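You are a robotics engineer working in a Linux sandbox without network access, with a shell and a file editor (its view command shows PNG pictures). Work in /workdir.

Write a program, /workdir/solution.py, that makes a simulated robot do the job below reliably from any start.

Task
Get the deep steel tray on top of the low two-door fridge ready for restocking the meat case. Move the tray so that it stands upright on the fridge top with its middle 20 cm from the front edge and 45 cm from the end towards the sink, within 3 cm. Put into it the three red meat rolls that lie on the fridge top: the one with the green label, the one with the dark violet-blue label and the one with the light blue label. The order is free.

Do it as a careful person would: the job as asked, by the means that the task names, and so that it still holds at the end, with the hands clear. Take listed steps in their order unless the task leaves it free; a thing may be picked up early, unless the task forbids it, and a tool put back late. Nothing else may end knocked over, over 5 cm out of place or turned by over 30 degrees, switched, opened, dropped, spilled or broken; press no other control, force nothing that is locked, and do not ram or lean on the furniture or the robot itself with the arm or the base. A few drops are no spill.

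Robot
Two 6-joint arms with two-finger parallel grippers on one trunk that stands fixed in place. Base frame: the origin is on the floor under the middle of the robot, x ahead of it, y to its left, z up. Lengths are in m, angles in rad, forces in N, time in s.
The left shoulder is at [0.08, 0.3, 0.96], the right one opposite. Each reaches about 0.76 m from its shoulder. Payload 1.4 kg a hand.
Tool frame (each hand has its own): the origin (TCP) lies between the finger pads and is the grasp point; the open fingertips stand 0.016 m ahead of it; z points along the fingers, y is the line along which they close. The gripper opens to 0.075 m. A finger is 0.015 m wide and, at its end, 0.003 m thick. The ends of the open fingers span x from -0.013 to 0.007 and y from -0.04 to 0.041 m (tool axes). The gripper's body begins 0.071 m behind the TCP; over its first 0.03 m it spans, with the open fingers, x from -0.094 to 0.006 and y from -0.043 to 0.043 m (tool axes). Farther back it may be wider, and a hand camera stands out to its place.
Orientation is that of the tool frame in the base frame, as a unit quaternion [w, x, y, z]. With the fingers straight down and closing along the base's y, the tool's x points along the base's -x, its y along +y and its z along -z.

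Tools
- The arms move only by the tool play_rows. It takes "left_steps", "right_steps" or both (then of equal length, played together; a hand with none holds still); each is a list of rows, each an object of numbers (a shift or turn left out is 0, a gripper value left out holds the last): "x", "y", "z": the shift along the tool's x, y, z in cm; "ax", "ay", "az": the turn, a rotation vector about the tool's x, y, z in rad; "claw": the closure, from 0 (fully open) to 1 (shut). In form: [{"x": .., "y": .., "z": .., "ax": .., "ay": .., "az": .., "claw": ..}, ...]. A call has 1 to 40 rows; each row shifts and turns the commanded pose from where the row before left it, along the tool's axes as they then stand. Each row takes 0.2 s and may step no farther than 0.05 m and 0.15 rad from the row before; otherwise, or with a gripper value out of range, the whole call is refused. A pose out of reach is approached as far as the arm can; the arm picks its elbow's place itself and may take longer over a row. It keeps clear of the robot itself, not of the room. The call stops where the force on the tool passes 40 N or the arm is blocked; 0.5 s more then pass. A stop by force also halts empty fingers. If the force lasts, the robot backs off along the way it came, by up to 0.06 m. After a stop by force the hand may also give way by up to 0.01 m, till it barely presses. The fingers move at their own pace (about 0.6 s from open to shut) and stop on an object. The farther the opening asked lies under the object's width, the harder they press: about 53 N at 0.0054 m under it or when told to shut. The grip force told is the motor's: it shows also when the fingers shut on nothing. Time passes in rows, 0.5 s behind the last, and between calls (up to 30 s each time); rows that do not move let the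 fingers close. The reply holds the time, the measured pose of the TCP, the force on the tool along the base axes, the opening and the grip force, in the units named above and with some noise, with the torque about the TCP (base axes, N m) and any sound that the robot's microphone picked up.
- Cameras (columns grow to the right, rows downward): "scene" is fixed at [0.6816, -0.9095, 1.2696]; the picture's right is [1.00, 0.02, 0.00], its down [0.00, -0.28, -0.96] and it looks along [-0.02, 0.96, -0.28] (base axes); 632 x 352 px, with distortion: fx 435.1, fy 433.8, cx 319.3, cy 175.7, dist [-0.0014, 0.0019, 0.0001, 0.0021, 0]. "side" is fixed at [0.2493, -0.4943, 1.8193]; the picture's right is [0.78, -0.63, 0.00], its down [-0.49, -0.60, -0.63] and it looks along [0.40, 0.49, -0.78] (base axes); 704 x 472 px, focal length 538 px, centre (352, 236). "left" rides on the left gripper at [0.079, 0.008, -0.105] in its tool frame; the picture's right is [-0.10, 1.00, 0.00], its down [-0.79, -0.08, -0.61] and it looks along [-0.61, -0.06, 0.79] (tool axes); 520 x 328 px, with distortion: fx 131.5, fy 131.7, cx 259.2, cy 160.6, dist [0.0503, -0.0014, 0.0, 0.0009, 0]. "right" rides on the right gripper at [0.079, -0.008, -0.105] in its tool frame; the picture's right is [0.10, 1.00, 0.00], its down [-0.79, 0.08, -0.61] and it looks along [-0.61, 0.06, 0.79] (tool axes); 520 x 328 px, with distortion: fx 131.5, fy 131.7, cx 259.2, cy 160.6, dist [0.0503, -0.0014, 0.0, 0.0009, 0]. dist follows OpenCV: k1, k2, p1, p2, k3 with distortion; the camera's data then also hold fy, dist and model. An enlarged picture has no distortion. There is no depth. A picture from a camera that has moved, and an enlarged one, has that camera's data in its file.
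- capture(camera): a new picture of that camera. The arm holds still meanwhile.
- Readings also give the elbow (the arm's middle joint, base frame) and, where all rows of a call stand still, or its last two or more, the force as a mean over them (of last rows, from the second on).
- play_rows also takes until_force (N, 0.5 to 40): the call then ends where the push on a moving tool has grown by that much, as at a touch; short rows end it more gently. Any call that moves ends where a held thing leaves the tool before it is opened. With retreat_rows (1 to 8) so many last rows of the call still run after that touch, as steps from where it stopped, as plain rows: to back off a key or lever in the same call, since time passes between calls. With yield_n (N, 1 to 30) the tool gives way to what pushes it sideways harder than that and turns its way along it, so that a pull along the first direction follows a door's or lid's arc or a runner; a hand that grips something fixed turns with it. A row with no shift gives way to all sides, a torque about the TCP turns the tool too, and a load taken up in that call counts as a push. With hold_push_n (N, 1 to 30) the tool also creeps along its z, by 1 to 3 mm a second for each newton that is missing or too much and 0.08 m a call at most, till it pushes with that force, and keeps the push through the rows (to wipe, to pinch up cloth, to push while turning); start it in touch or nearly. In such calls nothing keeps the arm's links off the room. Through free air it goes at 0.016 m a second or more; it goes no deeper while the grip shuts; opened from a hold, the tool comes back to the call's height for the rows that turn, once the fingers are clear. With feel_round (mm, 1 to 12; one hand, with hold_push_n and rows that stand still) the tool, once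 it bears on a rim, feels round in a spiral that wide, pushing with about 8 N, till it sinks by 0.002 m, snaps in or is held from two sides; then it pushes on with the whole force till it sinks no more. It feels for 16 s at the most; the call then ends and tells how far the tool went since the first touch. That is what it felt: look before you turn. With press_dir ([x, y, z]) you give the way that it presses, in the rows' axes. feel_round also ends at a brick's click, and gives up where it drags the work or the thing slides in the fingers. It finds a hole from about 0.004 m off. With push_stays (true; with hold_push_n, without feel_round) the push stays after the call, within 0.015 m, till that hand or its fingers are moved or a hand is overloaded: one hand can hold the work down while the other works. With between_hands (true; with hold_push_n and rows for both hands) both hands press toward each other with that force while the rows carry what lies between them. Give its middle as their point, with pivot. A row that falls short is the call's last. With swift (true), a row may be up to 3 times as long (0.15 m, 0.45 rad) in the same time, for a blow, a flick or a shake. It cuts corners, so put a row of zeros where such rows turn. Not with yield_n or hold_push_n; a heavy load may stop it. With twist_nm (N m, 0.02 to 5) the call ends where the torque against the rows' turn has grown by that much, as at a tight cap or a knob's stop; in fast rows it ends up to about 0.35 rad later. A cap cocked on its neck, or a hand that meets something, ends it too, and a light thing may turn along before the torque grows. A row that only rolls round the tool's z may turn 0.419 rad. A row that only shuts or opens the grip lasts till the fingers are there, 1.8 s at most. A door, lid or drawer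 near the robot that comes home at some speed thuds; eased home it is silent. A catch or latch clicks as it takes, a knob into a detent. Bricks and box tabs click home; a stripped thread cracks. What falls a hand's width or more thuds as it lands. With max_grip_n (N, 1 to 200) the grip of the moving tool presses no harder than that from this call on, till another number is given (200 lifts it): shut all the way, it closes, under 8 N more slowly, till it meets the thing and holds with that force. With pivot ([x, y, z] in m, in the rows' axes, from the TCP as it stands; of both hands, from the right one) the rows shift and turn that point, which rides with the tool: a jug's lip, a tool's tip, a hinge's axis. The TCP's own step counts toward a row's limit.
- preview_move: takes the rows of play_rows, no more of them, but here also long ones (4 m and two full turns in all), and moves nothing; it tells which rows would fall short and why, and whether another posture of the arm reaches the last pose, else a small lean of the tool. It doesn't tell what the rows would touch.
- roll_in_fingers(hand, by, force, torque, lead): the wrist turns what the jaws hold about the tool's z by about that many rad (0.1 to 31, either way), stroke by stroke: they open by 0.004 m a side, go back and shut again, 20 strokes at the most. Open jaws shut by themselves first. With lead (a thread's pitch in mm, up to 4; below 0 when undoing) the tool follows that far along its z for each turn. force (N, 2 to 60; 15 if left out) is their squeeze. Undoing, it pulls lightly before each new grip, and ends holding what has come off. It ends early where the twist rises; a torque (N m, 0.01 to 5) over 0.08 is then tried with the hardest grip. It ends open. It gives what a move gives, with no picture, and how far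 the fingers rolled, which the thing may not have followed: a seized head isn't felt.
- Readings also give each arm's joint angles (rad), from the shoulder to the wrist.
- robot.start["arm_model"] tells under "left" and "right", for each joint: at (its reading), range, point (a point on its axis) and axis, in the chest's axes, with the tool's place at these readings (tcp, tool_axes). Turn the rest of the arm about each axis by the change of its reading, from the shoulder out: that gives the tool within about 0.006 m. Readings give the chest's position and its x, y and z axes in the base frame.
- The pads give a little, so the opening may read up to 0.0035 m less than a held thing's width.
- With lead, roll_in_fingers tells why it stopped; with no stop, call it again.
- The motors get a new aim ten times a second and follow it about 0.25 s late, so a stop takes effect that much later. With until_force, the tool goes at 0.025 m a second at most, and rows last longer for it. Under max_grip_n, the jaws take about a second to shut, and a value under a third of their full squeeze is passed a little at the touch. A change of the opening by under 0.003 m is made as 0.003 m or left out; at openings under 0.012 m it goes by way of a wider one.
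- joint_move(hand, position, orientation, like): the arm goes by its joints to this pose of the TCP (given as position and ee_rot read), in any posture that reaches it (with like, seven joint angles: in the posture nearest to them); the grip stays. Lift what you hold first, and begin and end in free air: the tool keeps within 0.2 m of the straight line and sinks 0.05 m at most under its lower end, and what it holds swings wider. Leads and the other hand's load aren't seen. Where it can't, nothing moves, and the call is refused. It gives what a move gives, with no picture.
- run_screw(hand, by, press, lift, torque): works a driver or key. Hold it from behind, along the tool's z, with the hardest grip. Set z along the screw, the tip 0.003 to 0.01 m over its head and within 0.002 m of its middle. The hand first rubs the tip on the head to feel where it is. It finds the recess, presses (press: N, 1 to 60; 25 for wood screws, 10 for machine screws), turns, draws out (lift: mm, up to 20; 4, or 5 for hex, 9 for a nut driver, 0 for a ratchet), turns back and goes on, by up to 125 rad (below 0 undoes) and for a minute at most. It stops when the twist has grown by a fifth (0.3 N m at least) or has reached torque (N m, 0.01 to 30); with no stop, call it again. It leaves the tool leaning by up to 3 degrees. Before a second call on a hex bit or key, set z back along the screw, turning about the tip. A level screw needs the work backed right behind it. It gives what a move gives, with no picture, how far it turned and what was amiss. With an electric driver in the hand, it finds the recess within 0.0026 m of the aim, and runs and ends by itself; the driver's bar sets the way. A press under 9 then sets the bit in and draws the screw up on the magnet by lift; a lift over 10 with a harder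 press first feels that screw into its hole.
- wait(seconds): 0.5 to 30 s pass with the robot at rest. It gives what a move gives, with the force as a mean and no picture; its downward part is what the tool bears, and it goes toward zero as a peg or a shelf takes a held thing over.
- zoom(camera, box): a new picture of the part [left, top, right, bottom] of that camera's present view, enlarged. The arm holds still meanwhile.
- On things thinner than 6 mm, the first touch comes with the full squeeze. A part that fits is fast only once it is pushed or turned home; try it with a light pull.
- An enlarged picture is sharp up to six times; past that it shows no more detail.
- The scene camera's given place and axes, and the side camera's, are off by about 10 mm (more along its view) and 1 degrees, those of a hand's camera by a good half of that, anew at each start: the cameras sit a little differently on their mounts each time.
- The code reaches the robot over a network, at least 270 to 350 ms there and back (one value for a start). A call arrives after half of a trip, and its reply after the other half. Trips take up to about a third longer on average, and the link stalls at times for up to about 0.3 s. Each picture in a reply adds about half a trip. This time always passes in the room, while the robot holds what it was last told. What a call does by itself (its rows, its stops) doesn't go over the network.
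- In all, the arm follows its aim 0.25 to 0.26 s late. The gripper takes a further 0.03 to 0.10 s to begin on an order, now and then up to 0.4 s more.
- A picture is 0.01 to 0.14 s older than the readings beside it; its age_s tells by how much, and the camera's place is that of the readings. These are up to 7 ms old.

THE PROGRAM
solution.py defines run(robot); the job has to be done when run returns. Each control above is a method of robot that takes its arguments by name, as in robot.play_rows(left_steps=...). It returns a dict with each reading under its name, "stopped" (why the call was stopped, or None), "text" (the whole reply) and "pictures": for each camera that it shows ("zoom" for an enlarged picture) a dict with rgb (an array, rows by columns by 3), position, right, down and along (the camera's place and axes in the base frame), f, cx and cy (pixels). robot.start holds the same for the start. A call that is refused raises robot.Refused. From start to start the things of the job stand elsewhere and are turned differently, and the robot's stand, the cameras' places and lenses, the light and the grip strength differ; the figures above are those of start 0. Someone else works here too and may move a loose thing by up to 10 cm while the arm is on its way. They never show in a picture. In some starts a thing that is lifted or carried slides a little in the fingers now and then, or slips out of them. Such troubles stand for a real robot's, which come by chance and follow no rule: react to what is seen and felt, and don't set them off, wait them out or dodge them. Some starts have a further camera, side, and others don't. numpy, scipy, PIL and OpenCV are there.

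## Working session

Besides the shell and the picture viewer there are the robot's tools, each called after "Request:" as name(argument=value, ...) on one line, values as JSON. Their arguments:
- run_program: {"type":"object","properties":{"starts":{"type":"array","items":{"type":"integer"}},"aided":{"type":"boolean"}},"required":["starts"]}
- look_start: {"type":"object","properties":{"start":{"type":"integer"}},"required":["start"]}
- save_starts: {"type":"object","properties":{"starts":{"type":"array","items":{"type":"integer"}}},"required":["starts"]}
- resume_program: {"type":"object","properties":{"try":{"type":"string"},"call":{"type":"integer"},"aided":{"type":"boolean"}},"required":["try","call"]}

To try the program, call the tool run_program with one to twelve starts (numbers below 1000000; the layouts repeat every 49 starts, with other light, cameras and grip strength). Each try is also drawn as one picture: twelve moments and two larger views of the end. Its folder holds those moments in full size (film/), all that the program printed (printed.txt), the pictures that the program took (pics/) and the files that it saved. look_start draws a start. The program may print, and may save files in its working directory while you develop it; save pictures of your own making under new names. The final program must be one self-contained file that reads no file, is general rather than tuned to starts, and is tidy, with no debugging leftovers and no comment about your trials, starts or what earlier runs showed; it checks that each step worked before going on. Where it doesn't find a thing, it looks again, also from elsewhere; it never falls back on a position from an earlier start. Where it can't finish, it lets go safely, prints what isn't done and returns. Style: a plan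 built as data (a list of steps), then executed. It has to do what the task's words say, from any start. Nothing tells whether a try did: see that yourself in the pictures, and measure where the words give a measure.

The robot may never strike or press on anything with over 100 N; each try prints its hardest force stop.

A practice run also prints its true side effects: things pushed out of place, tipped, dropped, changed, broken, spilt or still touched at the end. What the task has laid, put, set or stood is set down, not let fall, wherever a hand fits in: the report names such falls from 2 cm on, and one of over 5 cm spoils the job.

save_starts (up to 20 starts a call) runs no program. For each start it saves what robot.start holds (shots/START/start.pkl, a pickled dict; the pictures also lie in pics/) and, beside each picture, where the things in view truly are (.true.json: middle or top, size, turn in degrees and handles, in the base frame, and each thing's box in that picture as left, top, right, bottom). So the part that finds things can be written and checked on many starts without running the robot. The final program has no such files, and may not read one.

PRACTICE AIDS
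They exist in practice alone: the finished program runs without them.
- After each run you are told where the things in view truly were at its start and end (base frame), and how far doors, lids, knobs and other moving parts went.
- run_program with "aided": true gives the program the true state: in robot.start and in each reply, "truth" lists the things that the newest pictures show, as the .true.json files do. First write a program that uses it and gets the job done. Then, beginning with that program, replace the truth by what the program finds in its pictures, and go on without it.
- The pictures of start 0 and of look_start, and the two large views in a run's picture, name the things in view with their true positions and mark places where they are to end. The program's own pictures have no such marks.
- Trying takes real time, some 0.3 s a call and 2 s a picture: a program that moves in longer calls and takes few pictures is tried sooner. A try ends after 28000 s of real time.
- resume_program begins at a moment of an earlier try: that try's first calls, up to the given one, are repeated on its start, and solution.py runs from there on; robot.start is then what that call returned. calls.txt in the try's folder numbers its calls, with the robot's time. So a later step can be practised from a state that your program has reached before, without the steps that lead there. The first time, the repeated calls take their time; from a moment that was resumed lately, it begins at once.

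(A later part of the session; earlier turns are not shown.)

View /tmp/m.png

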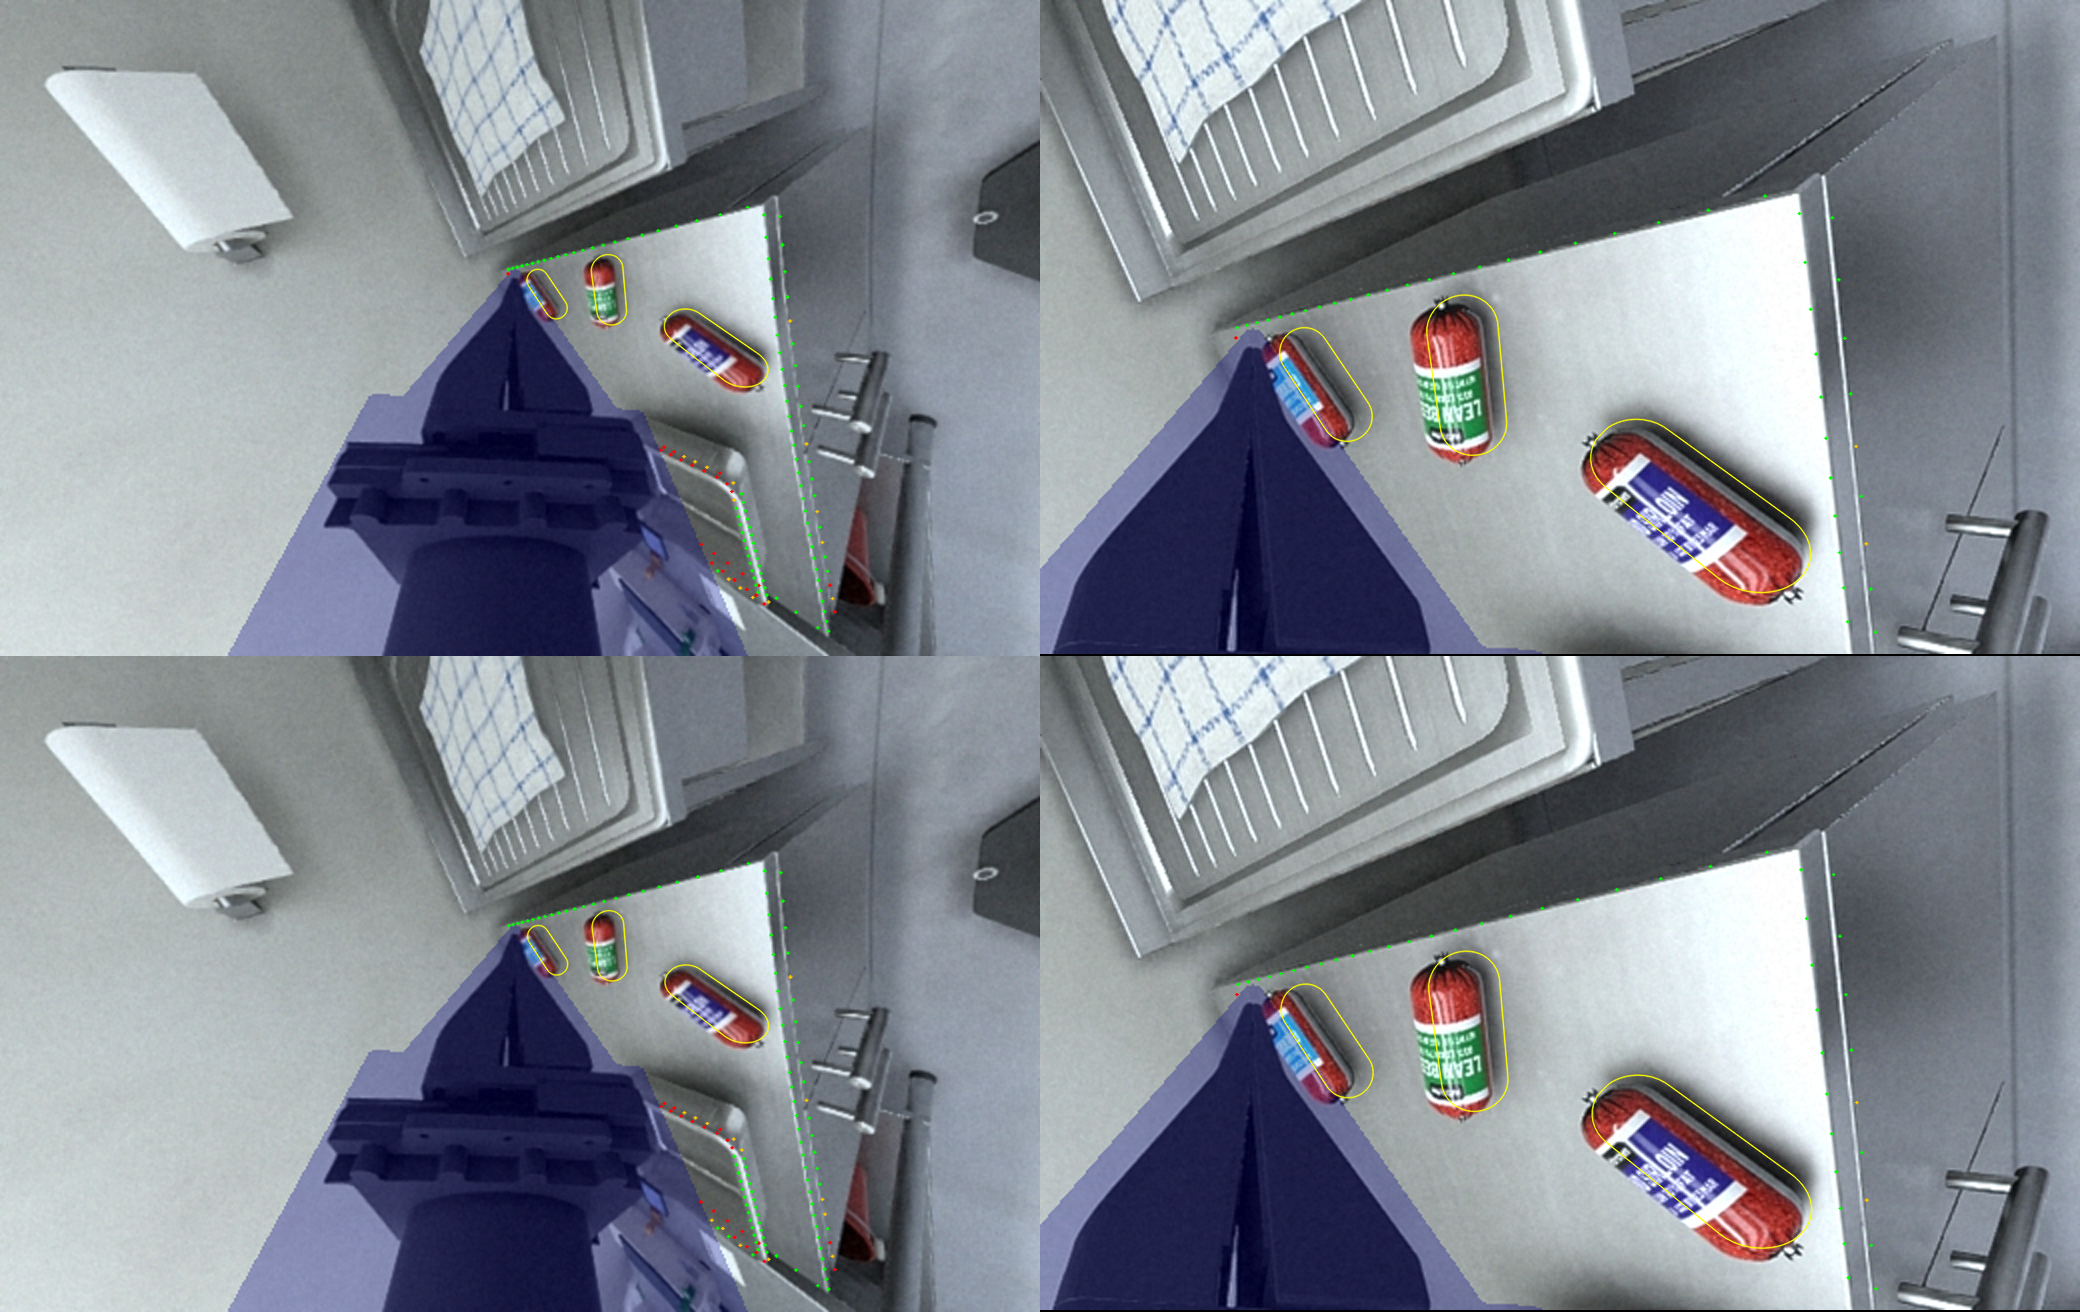

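```bash
cd /workdir && cat mk.sh && wc -l src/*.py dev/*.py && cat src/a_geo.py src/b_vis.py
```

```text
cd /workdir; cat src/a_geo.py src/b_vis.py src/c_scene.py src/d_arm.py src/e_job.py $1 > solution.py; python3 -m py_compile solution.py && wc -l solution.py
   168 src/a_geo.py
   284 src/b_vis.py
   130 src/c_scene.py
   207 src/d_arm.py
   338 src/e_job.py
   108 dev/dbg.py
    39 dev/e1.py
    21 dev/e2.py
    40 dev/e3.py
    22 dev/e4.py
    21 dev/e5.py
    17 dev/e6.py
    88 dev/kin.py
    15 dev/lay.py
     7 dev/m.py
    60 dev/mot0.py
    14 dev/off.py
    49 dev/t1.py
    37 dev/t2.py
    34 dev/t3.py
    18 dev/t4.py
   170 dev/vis.py
    40 dev/vtest0.py
  1927 total
"""Sets the steel tray at its place on the fridge top and lays the three meat rolls into it."""
from collections import namedtuple
from functools import partial

import cv2
import numpy as np
from scipy.ndimage import map_coordinates
from scipy.optimize import differential_evolution
from scipy.spatial.transform import Rotation

# The fridge top and the things on it (m). Flat things have a pose (x, y, yaw), rolls (x, y, z, yaw, pitch, spin).
TOP_HEIGHT, TOP_HALF = 0.87, np.array([0.35, 0.45])
GOAL = np.array([0.20, 0.45]) - TOP_HALF
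TRAY_HALF, TRAY_HEIGHT, TRAY_CORNER, FLANGE, TRAY_FLOOR = np.array([0.1325, 0.1625]), 0.10, 0.03, 0.014, 0.004
ROLL_RADIUS, ROLL_HALF = 0.0312, 0.049
FULL_OPENING = 0.075

# Hue (degrees) and the saturation at which a colour counts in full.
LABELS = {"green": (132, 0.36), "violet-blue": (250, 0.48), "light blue": (195, 0.32)}
MEAT = (2, 0.48)

UP = np.array([0.0, 0.0, 1.0])
RANDOM = np.random.default_rng(0)


class Trouble(Exception):
    """Something went otherwise than planned; the step has to begin anew."""


# ---------------------------------------------------------------- geometry

def norm(v):
    return np.linalg.norm(v, axis=-1)


def unit(v):
    return v / norm(v)[..., None]


def dot(a, b):
    return (a * b).sum(-1)


def wrap(a, period=2 * np.pi):
    return (a + period / 2) % period - period / 2


def heading(a):
    a = np.asarray(a, float)
    return np.stack([np.cos(a), np.sin(a), np.zeros_like(a)], -1)


def bearing(v):
    return np.arctan2(v[..., 1], v[..., 0])


def turn(axis, angle=1.0):
    v = np.asarray(axis, float) * np.asarray(angle, float)[..., None]
    return Rotation.from_rotvec(v.reshape(-1, 3)).as_matrix().reshape(v.shape + (3,))


def flip(R):
    return np.swapaxes(R, -1, -2)


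def apply(R, v):
    return (R @ np.asarray(v, float)[..., None])[..., 0]


def place(points, pose):
    """Points of a flat thing in the base frame."""
    pose = np.asarray(pose)[..., None, :]
    c, s = np.cos(pose[..., 2]), np.sin(pose[..., 2])
    x, y, z = np.moveaxis(points, -1, 0)
    return np.stack([pose[..., 0] + c * x - s * y, pose[..., 1] + s * x + c * y, TOP_HEIGHT + z + 0 * c], -1)


def local(points, pose):
    """Base-frame points in the frame of a flat thing."""
    return (np.asarray(points) - [pose[0], pose[1], TOP_HEIGHT]) @ turn(UP, pose[2])


def beyond(points, pose, half):
    """How far points lie outside a flat thing's rectangle, seen from above (below zero: inside)."""
    over = np.abs(local(points, pose)[..., :2]) - half
    return norm(np.maximum(over, 0)) + np.minimum(over.max(-1), 0)


def roll_axes(pose):
    """Axes of a roll: x along it, z through its label."""
    return turn(UP, pose[..., 3]) @ turn([0, 1, 0], pose[..., 4]) @ turn([1, 0, 0], pose[..., 5])


def search(cost, first, step, rounds=14, count=200, keep=20):
    """Minimise a vectorised cost by evolving the best of the first samples. Returns the best and its cost."""
    pool, costs = first[:0], np.zeros(0)
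    for k in range(rounds):
        pool, costs = np.vstack([pool, first]), np.concatenate([costs] + [cost(part) for part in np.array_split(first, len(first) // 500 + 1)])
        best = np.argsort(costs)[:keep]
        pool, costs = pool[best], costs[best]
        a, b, c = pool[RANDOM.integers(len(pool), size=(3, count))]
        noise = RANDOM.normal(size=a.shape) * step * 0.1 ** (k / rounds + RANDOM.random((count, 1)))
        first = a + RANDOM.random((count, 1)) * 0.8 * (b - c) + noise
    return pool[0], costs[0]


def around(middle, spread, count):
    return np.vstack([middle, middle + RANDOM.normal(size=(count - 1, len(middle))) * spread])


class Kinematics:
    """Closed-form kinematics of one arm. Angles: yaw, three pitches, wrist swing, wrist roll."""

    def __init__(self, model, chest):
        used = [i for i, (lo, hi) in enumerate(model["range"]) if hi > lo]
        point = np.array(model["point"])[used] + chest
        axis = np.array(model["axis"])[used]
        tcp, R = np.array(model["tcp"]) + chest, np.array(model["tool_axes"]).T
        along = np.linalg.lstsq(np.stack([axis[4], -axis[5]], 1), point[5] - point[4], rcond=None)[0]
        wrist = point[4] + along[0] * axis[4]
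        self.base = np.array([point[0][0], point[0][1], point[1][2]])
        self.lead = norm(point[1] - self.base)
        self.links = norm(np.array([point[2] - point[1], point[3] - point[2], wrist - point[3]]))
        self.tool = R.T @ (tcp - wrist)
        self.low, self.high = np.full(6, -9.0), np.full(6, 9.0)
        now = self.inverse(tcp, R)[0]
        side = heading(now[0] + np.pi / 2)
        sign = np.sign(dot(axis, np.array([UP, side, side, side, np.cross(wrist - point[3], side), R[:, 2]])))
        ends = now[:, None] + sign[:, None] * (np.array(model["range"])[used] - np.array(model["at"])[used, None])
        self.low, self.high = ends.min(1), ends.max(1)
        self.low[2] = max(self.low[2], 0.0)

    def inverse(self, p, R):
        """Joint angles for tool poses, the spare reach (m) and the spare joint travel (rad)."""
        w = p - apply(R, self.tool) - self.base
        yaw = bearing(w)
        out, side, z = heading(yaw), heading(yaw + np.pi / 2), R[..., 2]
        swing = np.arcsin(np.clip(dot(z, side), -1, 1))
        pitch = np.arctan2(dot(z, out), z[..., 2]) % (2 * np.pi)
        normal = np.cos(pitch)[..., None] * out - np.sin(pitch)[..., None] * UP
        roll = np.arctan2(-dot(R[..., 1], normal), dot(R[..., 0], normal))
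        a, b, c = self.links
        r = dot(w, out) - self.lead - c * np.sin(pitch)
        h = w[..., 2] - c * np.cos(pitch)
        d = np.hypot(r, h)
        elbow = np.arccos(np.clip((d * d - a * a - b * b) / (2 * a * b), -1, 1))
        shoulder = np.arctan2(r, h) - np.arctan2(b * np.sin(elbow), a + b * np.cos(elbow))
        q = np.stack([yaw, shoulder, elbow, pitch - shoulder - elbow, swing, roll], -1)
        travel = np.minimum(q - self.low, self.high - q)
        travel[..., 2] = self.high[2] - elbow
        return q, a + b - d, travel.min(-1)

    def forward(self, q):
        """Tool position, tool axes and the places of elbow, wrist hinge and wrist centre."""
        out, side = heading(q[..., 0]), heading(q[..., 0] + np.pi / 2)
        at, joints = self.base + self.lead * out, []
        for k, length in enumerate(self.links):
            pitch = q[..., 1:k + 2].sum(-1)[..., None]
            link = np.sin(pitch) * out + np.cos(pitch) * UP
            at = at + length * link
            joints.append(at)
        normal = np.cross(side, link)
        z = np.cos(q[..., 4:5]) * link + np.sin(q[..., 4:5]) * side
        x = np.cos(q[..., 5:6]) * normal + np.sin(q[..., 5:6]) * np.cross(z, normal)
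        R = np.stack([x, np.cross(z, x), z], -1)
        return at + apply(R, self.tool), R, np.stack(joints, -2)


# ---------------------------------------------------------------- seeing

def edge_samples(corners, spacing, contrast):
    """Rows of point, tangent and contrast (+1: brighter to the left, -1: darker, 0: either) along a polyline."""
    rows = []
    for a, b in zip(corners[:-1], corners[1:]):
        count = max(1, round(norm(b - a) / spacing))
        rows += [[*(a + (k + 0.5) / count * (b - a)), *unit(b - a), contrast] for k in range(count)]
    return np.array(rows)


def outline(half, corner, height, spacing, contrast):
    """Edge samples anticlockwise round a rectangle with rounded corners."""
    corners = []
    for k, signs in enumerate([(1, 1), (-1, 1), (-1, -1), (1, -1)]):
        centre = np.r_[(half - corner) * signs, height]
        corners += [centre + corner * heading((k + part) * np.pi / 2) for part in ((0.25, 0.75) if corner else (0,))]
    return edge_samples(np.array(corners + corners[:1]), spacing, contrast)


def finger_edges():
    """The open fingers' outline as the hand camera sees it, in the tool frame."""
    outer = np.array([(0.006, 0.0392, 0.011), (0.006, 0.0513, -0.03), (0.006, 0.0639, -0.06)])
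    inner = np.array([(-0.04, 0.0375, -0.035), (-0.005, 0.0375, 0.016)])
    return np.vstack([edge_samples(line * [1, side, 1], 0.005, side) for line in (outer, inner) for side in (1, -1)])


def hand_hulls(opening):
    """Convex parts of the hand that cover its camera's picture, in the tool frame."""
    finger = np.array([(0.007, 0, 0.016), (-0.011, 0, 0.016), (0.007, 0.027, -0.058), (0.007, 0.032, -0.07),
                       (-0.04, 0, -0.035), (-0.04, 0.027, -0.075), (-0.09, 0, -0.065)]) + [0, opening / 2, 0]
    return [finger, finger * [1, -1, 1], np.array([(0.003, y, z) for y in (0.04, -0.04) for z in (-0.062, -0.12)])]


Skin = namedtuple("Skin", "points normals areas kinds")
RED, LABEL, PALE, BLACK = range(4)


def roll_skin(spacing):
    """Samples of a roll's surface with the kind of colour that its wrapper has there."""
    arc, angle = np.meshgrid(np.arange(-0.092 + spacing / 2, 0.092, spacing), np.arange(0, 2 * np.pi, spacing / ROLL_RADIUS))
    arc, angle = (arc + (angle / spacing * ROLL_RADIUS % 2 - 0.5) * spacing / 2).ravel(), wrap(angle).ravel()
    bend = np.sign(arc) * np.maximum(np.abs(arc) - ROLL_HALF, 0) / ROLL_RADIUS
    normals = np.stack([np.sin(bend), np.cos(bend) * np.sin(angle), np.cos(bend) * np.cos(angle)], 1)
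    points = ROLL_RADIUS * normals + np.clip(arc, -ROLL_HALF, ROLL_HALF)[:, None] * [1, 0, 0]
    angle, on_label = np.degrees(angle), (np.abs(np.degrees(angle) + 6) < 82) & (np.abs(arc + 0.0085) < 0.041)
    logo = (arc < -0.028) & (np.abs(angle + 11) < 31)
    kinds = np.select([(np.abs(arc) > 0.079) | ((np.abs(angle) > 122) & (np.abs(arc) > 0.045)),
                       (np.abs(angle - 2) > 103) | (np.abs(arc) > 0.074), ~on_label, (np.abs(arc + 0.0085) > 0.0325) | logo],
                      [BLACK, PALE, RED, PALE], LABEL)
    return Skin(*(np.float32(a) for a in (points, normals, np.cos(bend) * spacing ** 2)), kinds)


TOP_EDGES = np.vstack([outline(TOP_HALF - [0.004, 0.001], 0, 0, 0.03, 1),
                       edge_samples(np.array([(-TOP_HALF[0], y, -0.037) for y in (0.44, -0.44)]), 0.04, 0)])
TRAY_EDGES = np.vstack([outline(TRAY_HALF + 0.002, TRAY_CORNER, TRAY_HEIGHT, 0.02, 0),
                        outline(TRAY_HALF + 0.001 - FLANGE, TRAY_CORNER - FLANGE, TRAY_HEIGHT, 0.02, -1)])
COARSE_SKIN, FINE_SKIN = roll_skin(0.0115), roll_skin(0.0049)
DIRECTIONS = 24


class Picture:
    """One picture with its lens, its edges sorted by direction and its colour maps."""

    def __init__(self, data):
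        self.rgb = np.asarray(data["rgb"])
        self.size = self.rgb.shape[1::-1]
        self.focal = np.float32([data["f"], data.get("fy", data["f"])])
        self.centre = np.float32([data["cx"], data["cy"]])
        self.dist = np.float32(np.zeros(5) if data.get("dist") is None else data["dist"])
        self.clear = np.ones(self.rgb.shape[:2], np.uint8)
        self.edge_tables, self.colour_maps = None, {}

    def pixels(self, seen):
        """Pixels of points in the camera's frame; those behind it land outside the picture."""
        depth = np.maximum(seen[..., 2], 1e-3)
        x, y = seen[..., 0] / depth, seen[..., 1] / depth
        r2 = np.minimum(x * x + y * y, 9.0)
        k1, k2, p1, p2, _ = self.dist
        gain = 1 + r2 * (k1 + k2 * r2) + 2 * (p1 * y + p2 * x)
        return np.stack([x * gain + p2 * r2, y * gain + p1 * r2], -1) * self.focal + self.centre

    def rays(self, pixels):
        """Unit rays in the camera's frame."""
        rays = np.concatenate([(pixels - self.centre) / self.focal, np.ones_like(pixels[..., :1])], -1)
        for _ in range(12):
            rays[..., :2] += 0.7 * (pixels - self.pixels(rays)) / self.focal
        return unit(rays)

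    def index(self, pixels):
        """Rows, columns, and whether the pixels are in the picture and not covered."""
        col, row = pixels[..., 0], pixels[..., 1]
        inside = (col > 1) & (row > 1) & (col < self.size[0] - 2) & (row < self.size[1] - 2)
        row, col = (np.where(inside, a + 0.5, 0).astype(np.int32) for a in (row, col))
        return row, col, inside & (self.clear[row, col] > 0)

    def cover(self, seen):
        """Leave out what lies behind a convex body, given by points in the camera's frame."""
        hull = cv2.convexHull(np.int32(np.clip(self.pixels(seen), -3000, 3000)))
        cv2.fillConvexPoly(self.clear, hull, 0)
        cv2.polylines(self.clear, [hull], True, 0, int(self.focal[0] * 0.03) + 1)

    def edges(self):
        """Edge points, their weights, and for each direction and pixel the distance to and the number of the nearest one."""
        if self.edge_tables is None:
            grey = cv2.GaussianBlur(self.rgb.astype(np.float32).mean(2), (0, 0), 1.0)
            gx, gy = cv2.Sobel(grey, cv2.CV_32F, 1, 0) / 8, cv2.Sobel(grey, cv2.CV_32F, 0, 1) / 8
            strength = np.hypot(gx, gy)
            floor = max(0.8, 2.5 * np.percentile(strength[(grey >= np.percentile(grey, 30)) & (grey <= max(240, np.median(grey)))], 35))
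            thin = cv2.Canny(np.int16(gx * 50), np.int16(gy * 50), floor * 50, floor * 100, L2gradient=True)
            row, col = np.nonzero(thin * self.clear)
            way = unit(np.stack([gx[row, col], gy[row, col]], 1))
            a, b, c = (map_coordinates(strength, [row + k * way[:, 1], col + k * way[:, 0]], order=1, mode="nearest") for k in (-1, 0, 1))
            points = np.stack([col, row], 1) + way * np.clip((a - c) / np.minimum(2 * (a - 2 * b + c), -1e-3), -0.7, 0.7)[:, None]
            distance = np.full((DIRECTIONS, *grey.shape), 99.0, np.float32)
            nearest = np.zeros(distance.shape, np.int32)
            for k in range(DIRECTIONS):
                chosen = np.flatnonzero(np.abs(wrap(bearing(way) - k * 2 * np.pi / DIRECTIONS)) < 0.3)
                if len(chosen):
                    free = np.ones(grey.shape, np.uint8)
                    free[row[chosen], col[chosen]] = 0
                    distance[k], label = cv2.distanceTransformWithLabels(free, cv2.DIST_L2, 5, labelType=cv2.DIST_LABEL_PIXEL)
                    nearest[k] = chosen[label - 1]
            self.edge_tables = points, np.minimum(b / (4 * floor), 1) ** 0.7, distance, nearest
        return self.edge_tables

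    def match(self, start, end, contrast, slack):
        """For model edges from start to end (pixels): how well a like edge fits, its number, and their visibility."""
        _, weights, distance, nearest = self.edges()
        row, col, visible = self.index(start)
        k = np.round((bearing(end - start) - np.pi / 2) * DIRECTIONS / (2 * np.pi)).astype(np.int32)
        left, right = (k % DIRECTIONS, row, col), ((k + DIRECTIONS // 2) % DIRECTIONS, row, col)
        a, b = np.where(contrast >= 0, distance[left], 99), np.where(contrast <= 0, distance[right], 99)
        number = np.where(a <= b, nearest[left], nearest[right])
        reach = slack ** 2 * (0.7 + 0.06 * dot(end - start, end - start))
        return visible * weights[number] / (1 + np.minimum(a, b) ** 2 / reach), number, visible

    def colours(self, label):
        """For each kind of colour on the roll with this label: how much each pixel speaks for it (-1.5 to 1)."""
        if label not in self.colour_maps:
            rgb = cv2.GaussianBlur(self.rgb.astype(np.float32), (0, 0), 0.6) + 1
            level = rgb.max(2)
            plain = (level > 50) & (level < 245) & (rgb.min(2) > 0.65 * level)
            if plain.any():
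                rgb /= np.median((rgb / rgb.mean(2, keepdims=True))[plain], 0)
            hue, saturation, value = cv2.split(cv2.cvtColor(rgb, cv2.COLOR_RGB2HSV))
            saturation *= value / (value + 15)
            shares = {name: np.clip((saturation / full - 0.4) / 0.6, 0, 1) * np.clip((32 - np.abs(wrap(hue - middle, 360))) / 12, 0, 1)
                      for name, (middle, full) in dict(LABELS, red=MEAT).items()}
            red, own, coloured = shares["red"], shares[label], sum(shares.values())
            dark = np.clip(2.0 - 4.0 * value / np.percentile(value, 60), 0, 1) * np.maximum(1 - coloured, 0)
            maps = [2.5 * red - 1 - 0.5 * coloured, 2.3 * own - 0.4 - 0.9 * coloured, -0.5 * coloured, 0.6 * dark - 0.3 - 0.5 * coloured]
            self.colour_maps[label] = np.stack([cv2.GaussianBlur(m, (0, 0), 0.8) for m in maps])
        return self.colour_maps[label]


class View:
    """Pictures from one place of one camera, and the error of that place (shift, turn about a pivot)."""

    def __init__(self, pictures, position, axes, pivot, spread):
        self.pictures, self.position, self.axes, self.pivot = pictures, position, axes, pivot
        self.spread = np.repeat(spread, 3) if len(spread) == 2 else np.array(spread)
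        self.error = np.zeros(6)

    def camera(self, error=None):
        """The camera's corrected position and axes (rows)."""
        error = self.error if error is None else error
        R = turn(error[..., 3:])
        return self.pivot + error[..., :3] + apply(R, self.position - self.pivot), self.axes @ flip(R)

    def seen(self, points, error=None):
        position, axes = self.camera(error)
        return (points - position[..., None, :]) @ flip(axes)

    def cover(self, points):
        for picture in self.pictures:
            picture.cover(self.seen(points))

    def ends(self, model, pose, error=None):
        """Both ends of each model edge sample in the camera's frame."""
        return [self.seen(place(model[:, :3] + d * model[:, 3:6], pose), error) for d in (0.0, 0.005)]

    def support(self, model, pose, error=None, slack=1.5):
        """How many samples of the model lie on edges, and how many are in sight, summed over the pictures."""
        found = total = 0
        ends = self.ends(model, pose, error)
        for picture in self.pictures:
            fit, _, visible = picture.match(*map(picture.pixels, ends), model[:, 6], slack)
            found = found + fit.sum(-1)
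            total = total + visible.sum(-1)
        return np.array([found, total])

    def register(self, models, poses, count=4500):
        """Find the error of this view from things whose poses are known. Returns the share of their edges that fit."""
        def support(error, slack):
            return sum(self.support(model, pose, error, slack) for model, pose in zip(models, poses))

        def cost(error, slack):
            return 0.5 * norm(error / self.spread) ** 2 - support(error, slack)[0]

        first = self.spread * RANDOM.uniform(-1, 1, (count, 6)) * np.repeat([1.2, 2.5], 3)
        starts = [self.error] + [search(partial(cost, slack=4.0), part, self.spread, rounds=8, count=120)[0] for part in np.array_split(first, 3)]
        step = np.minimum(self.spread, np.repeat([0.008, 0.045], 3)) / 3
        self.error = search(partial(cost, slack=1.5), np.vstack([around(start, step, 100) for start in starts]), step, count=120)[0]
        found, total = support(self.error, 1.5)
        return found / max(total, sum(map(len, models)) / 3)

    def likeness(self, label, poses, skin, tray):
        """The solid angle in which rolls at these poses look as they should, and the solid angle in sight."""
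        position, axes = self.camera()
        A, offset = roll_axes(poses), poses[:, :3] - position
        seen = skin.points @ np.float32(flip(axes @ A)) + np.float32(offset @ axes.T)[:, None]
        facing = np.float32(-apply(flip(A), offset)) @ skin.normals.T - dot(skin.points, skin.normals)
        angles = np.maximum(facing, 0) * skin.areas / dot(seen, seen) ** 1.5
        if tray is not None:
            eye = np.float32(local(position, tray))
            rays = seen @ np.float32(axes @ turn(UP, tray[2]))
            rim = np.minimum((TRAY_HEIGHT - eye[2]) / np.minimum(rays[..., 2], -1e-3), 1)
            inside = [(np.abs(eye[0] + t * rays[..., 0]) < TRAY_HALF[0] - 0.01) & (np.abs(eye[1] + t * rays[..., 1]) < TRAY_HALF[1] - 0.01) for t in (1, rim)]
            angles = angles * (inside[0] == inside[1])
        found = total = 0
        for picture in self.pictures:
            row, col, visible = picture.index(picture.pixels(seen))
            found = found + (angles * visible * picture.colours(label)[skin.kinds, row, col]).sum(-1)
            total = total + (angles * visible).sum(-1)
        return np.array([found, total])

    def spots(self, label, height, count):
        """Places at this height where the pictures show the label's colour or red."""
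        position, axes = self.camera()
        spots = []
        for picture in self.pictures:
            for kind in (LABEL, LABEL, RED):
                pixels = np.argwhere((picture.colours(label)[kind] > 0.2) & (picture.clear > 0))[:, ::-1]
                if len(pixels):
                    rays = picture.rays(RANDOM.choice(pixels, count).astype(float)) @ axes
                    spots.append(position + rays * (height - position[2]) / np.minimum(rays[:, 2:], -1e-3))
        return np.vstack(spots + [np.zeros((0, 3))])


def adjust(views, models, poses, spreads, slacks=(3, 2, 2, 1.5, 1.5, 1.2, 1.2)):
    """Fit the poses of flat things and the views' errors to the edges together. Returns the poses."""
    count = len(models)
    state = np.concatenate([np.ravel(poses)] + [view.error for view in views])
    anchor = np.concatenate([np.ravel(poses), np.zeros(6 * len(views))])
    firmness = np.concatenate([np.ravel(spreads)] + [view.spread for view in views]) ** -2.0
    nudges = np.vstack([np.zeros(9), np.eye(9) * 1e-5])
    for slack in slacks:
        normal, pull = np.diag(firmness), firmness * (anchor - state)
        for v, view in enumerate(views):
            for m, model in enumerate(models):
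                which = np.r_[3 * m:3 * m + 3, 3 * count + 6 * v:3 * count + 6 * v + 6]
                trial = state[which] + nudges
                for picture in view.pictures:
                    start, end = map(picture.pixels, view.ends(model, trial[:, :3], trial[:, 3:]))
                    fit, number, _ = picture.match(start[0], end[0], model[:, 6], slack)
                    use = fit > 0.05
                    across = unit((end[0] - start[0])[use] + 1e-9)[:, ::-1] * [1, -1]
                    miss = dot(picture.edges()[0][number[use]] - start[0, use], across)
                    slope = dot(start[1:, use] - start[0, use], across) / 1e-5
                    weight = 0.5 * fit[use] ** 2 / (0.7 + 0.06 * dot(end[0] - start[0], end[0] - start[0])[use])
                    normal[np.ix_(which, which)] += (slope * weight) @ slope.T
                    pull[which] += slope @ (weight * miss)
        state = state + np.linalg.solve(normal, pull)
    for view, error in zip(views, state[3 * count:].reshape(-1, 6)):
        view.error = error
    return state[:3 * count].reshape(-1, 3)


def best_adjusted(views, models, trials, spreads):
    """Adjust from each trial's poses and errors, and keep the result that explains the edges best."""
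    results = []
    for poses, errors in trials:
        for view, error in zip(views, errors):
            view.error = error
        poses = adjust(views, models, poses, spreads)
        merit = sum(view.support(model, pose)[0] for view in views for model, pose in zip(models, poses))
        results.append((merit - 0.5 * sum(norm(view.error / view.spread) ** 2 for view in views), poses, [view.error for view in views]))
    _, poses, errors = max(results, key=lambda result: result[0])
    for view, error in zip(views, errors):
        view.error = error
    return poses
```

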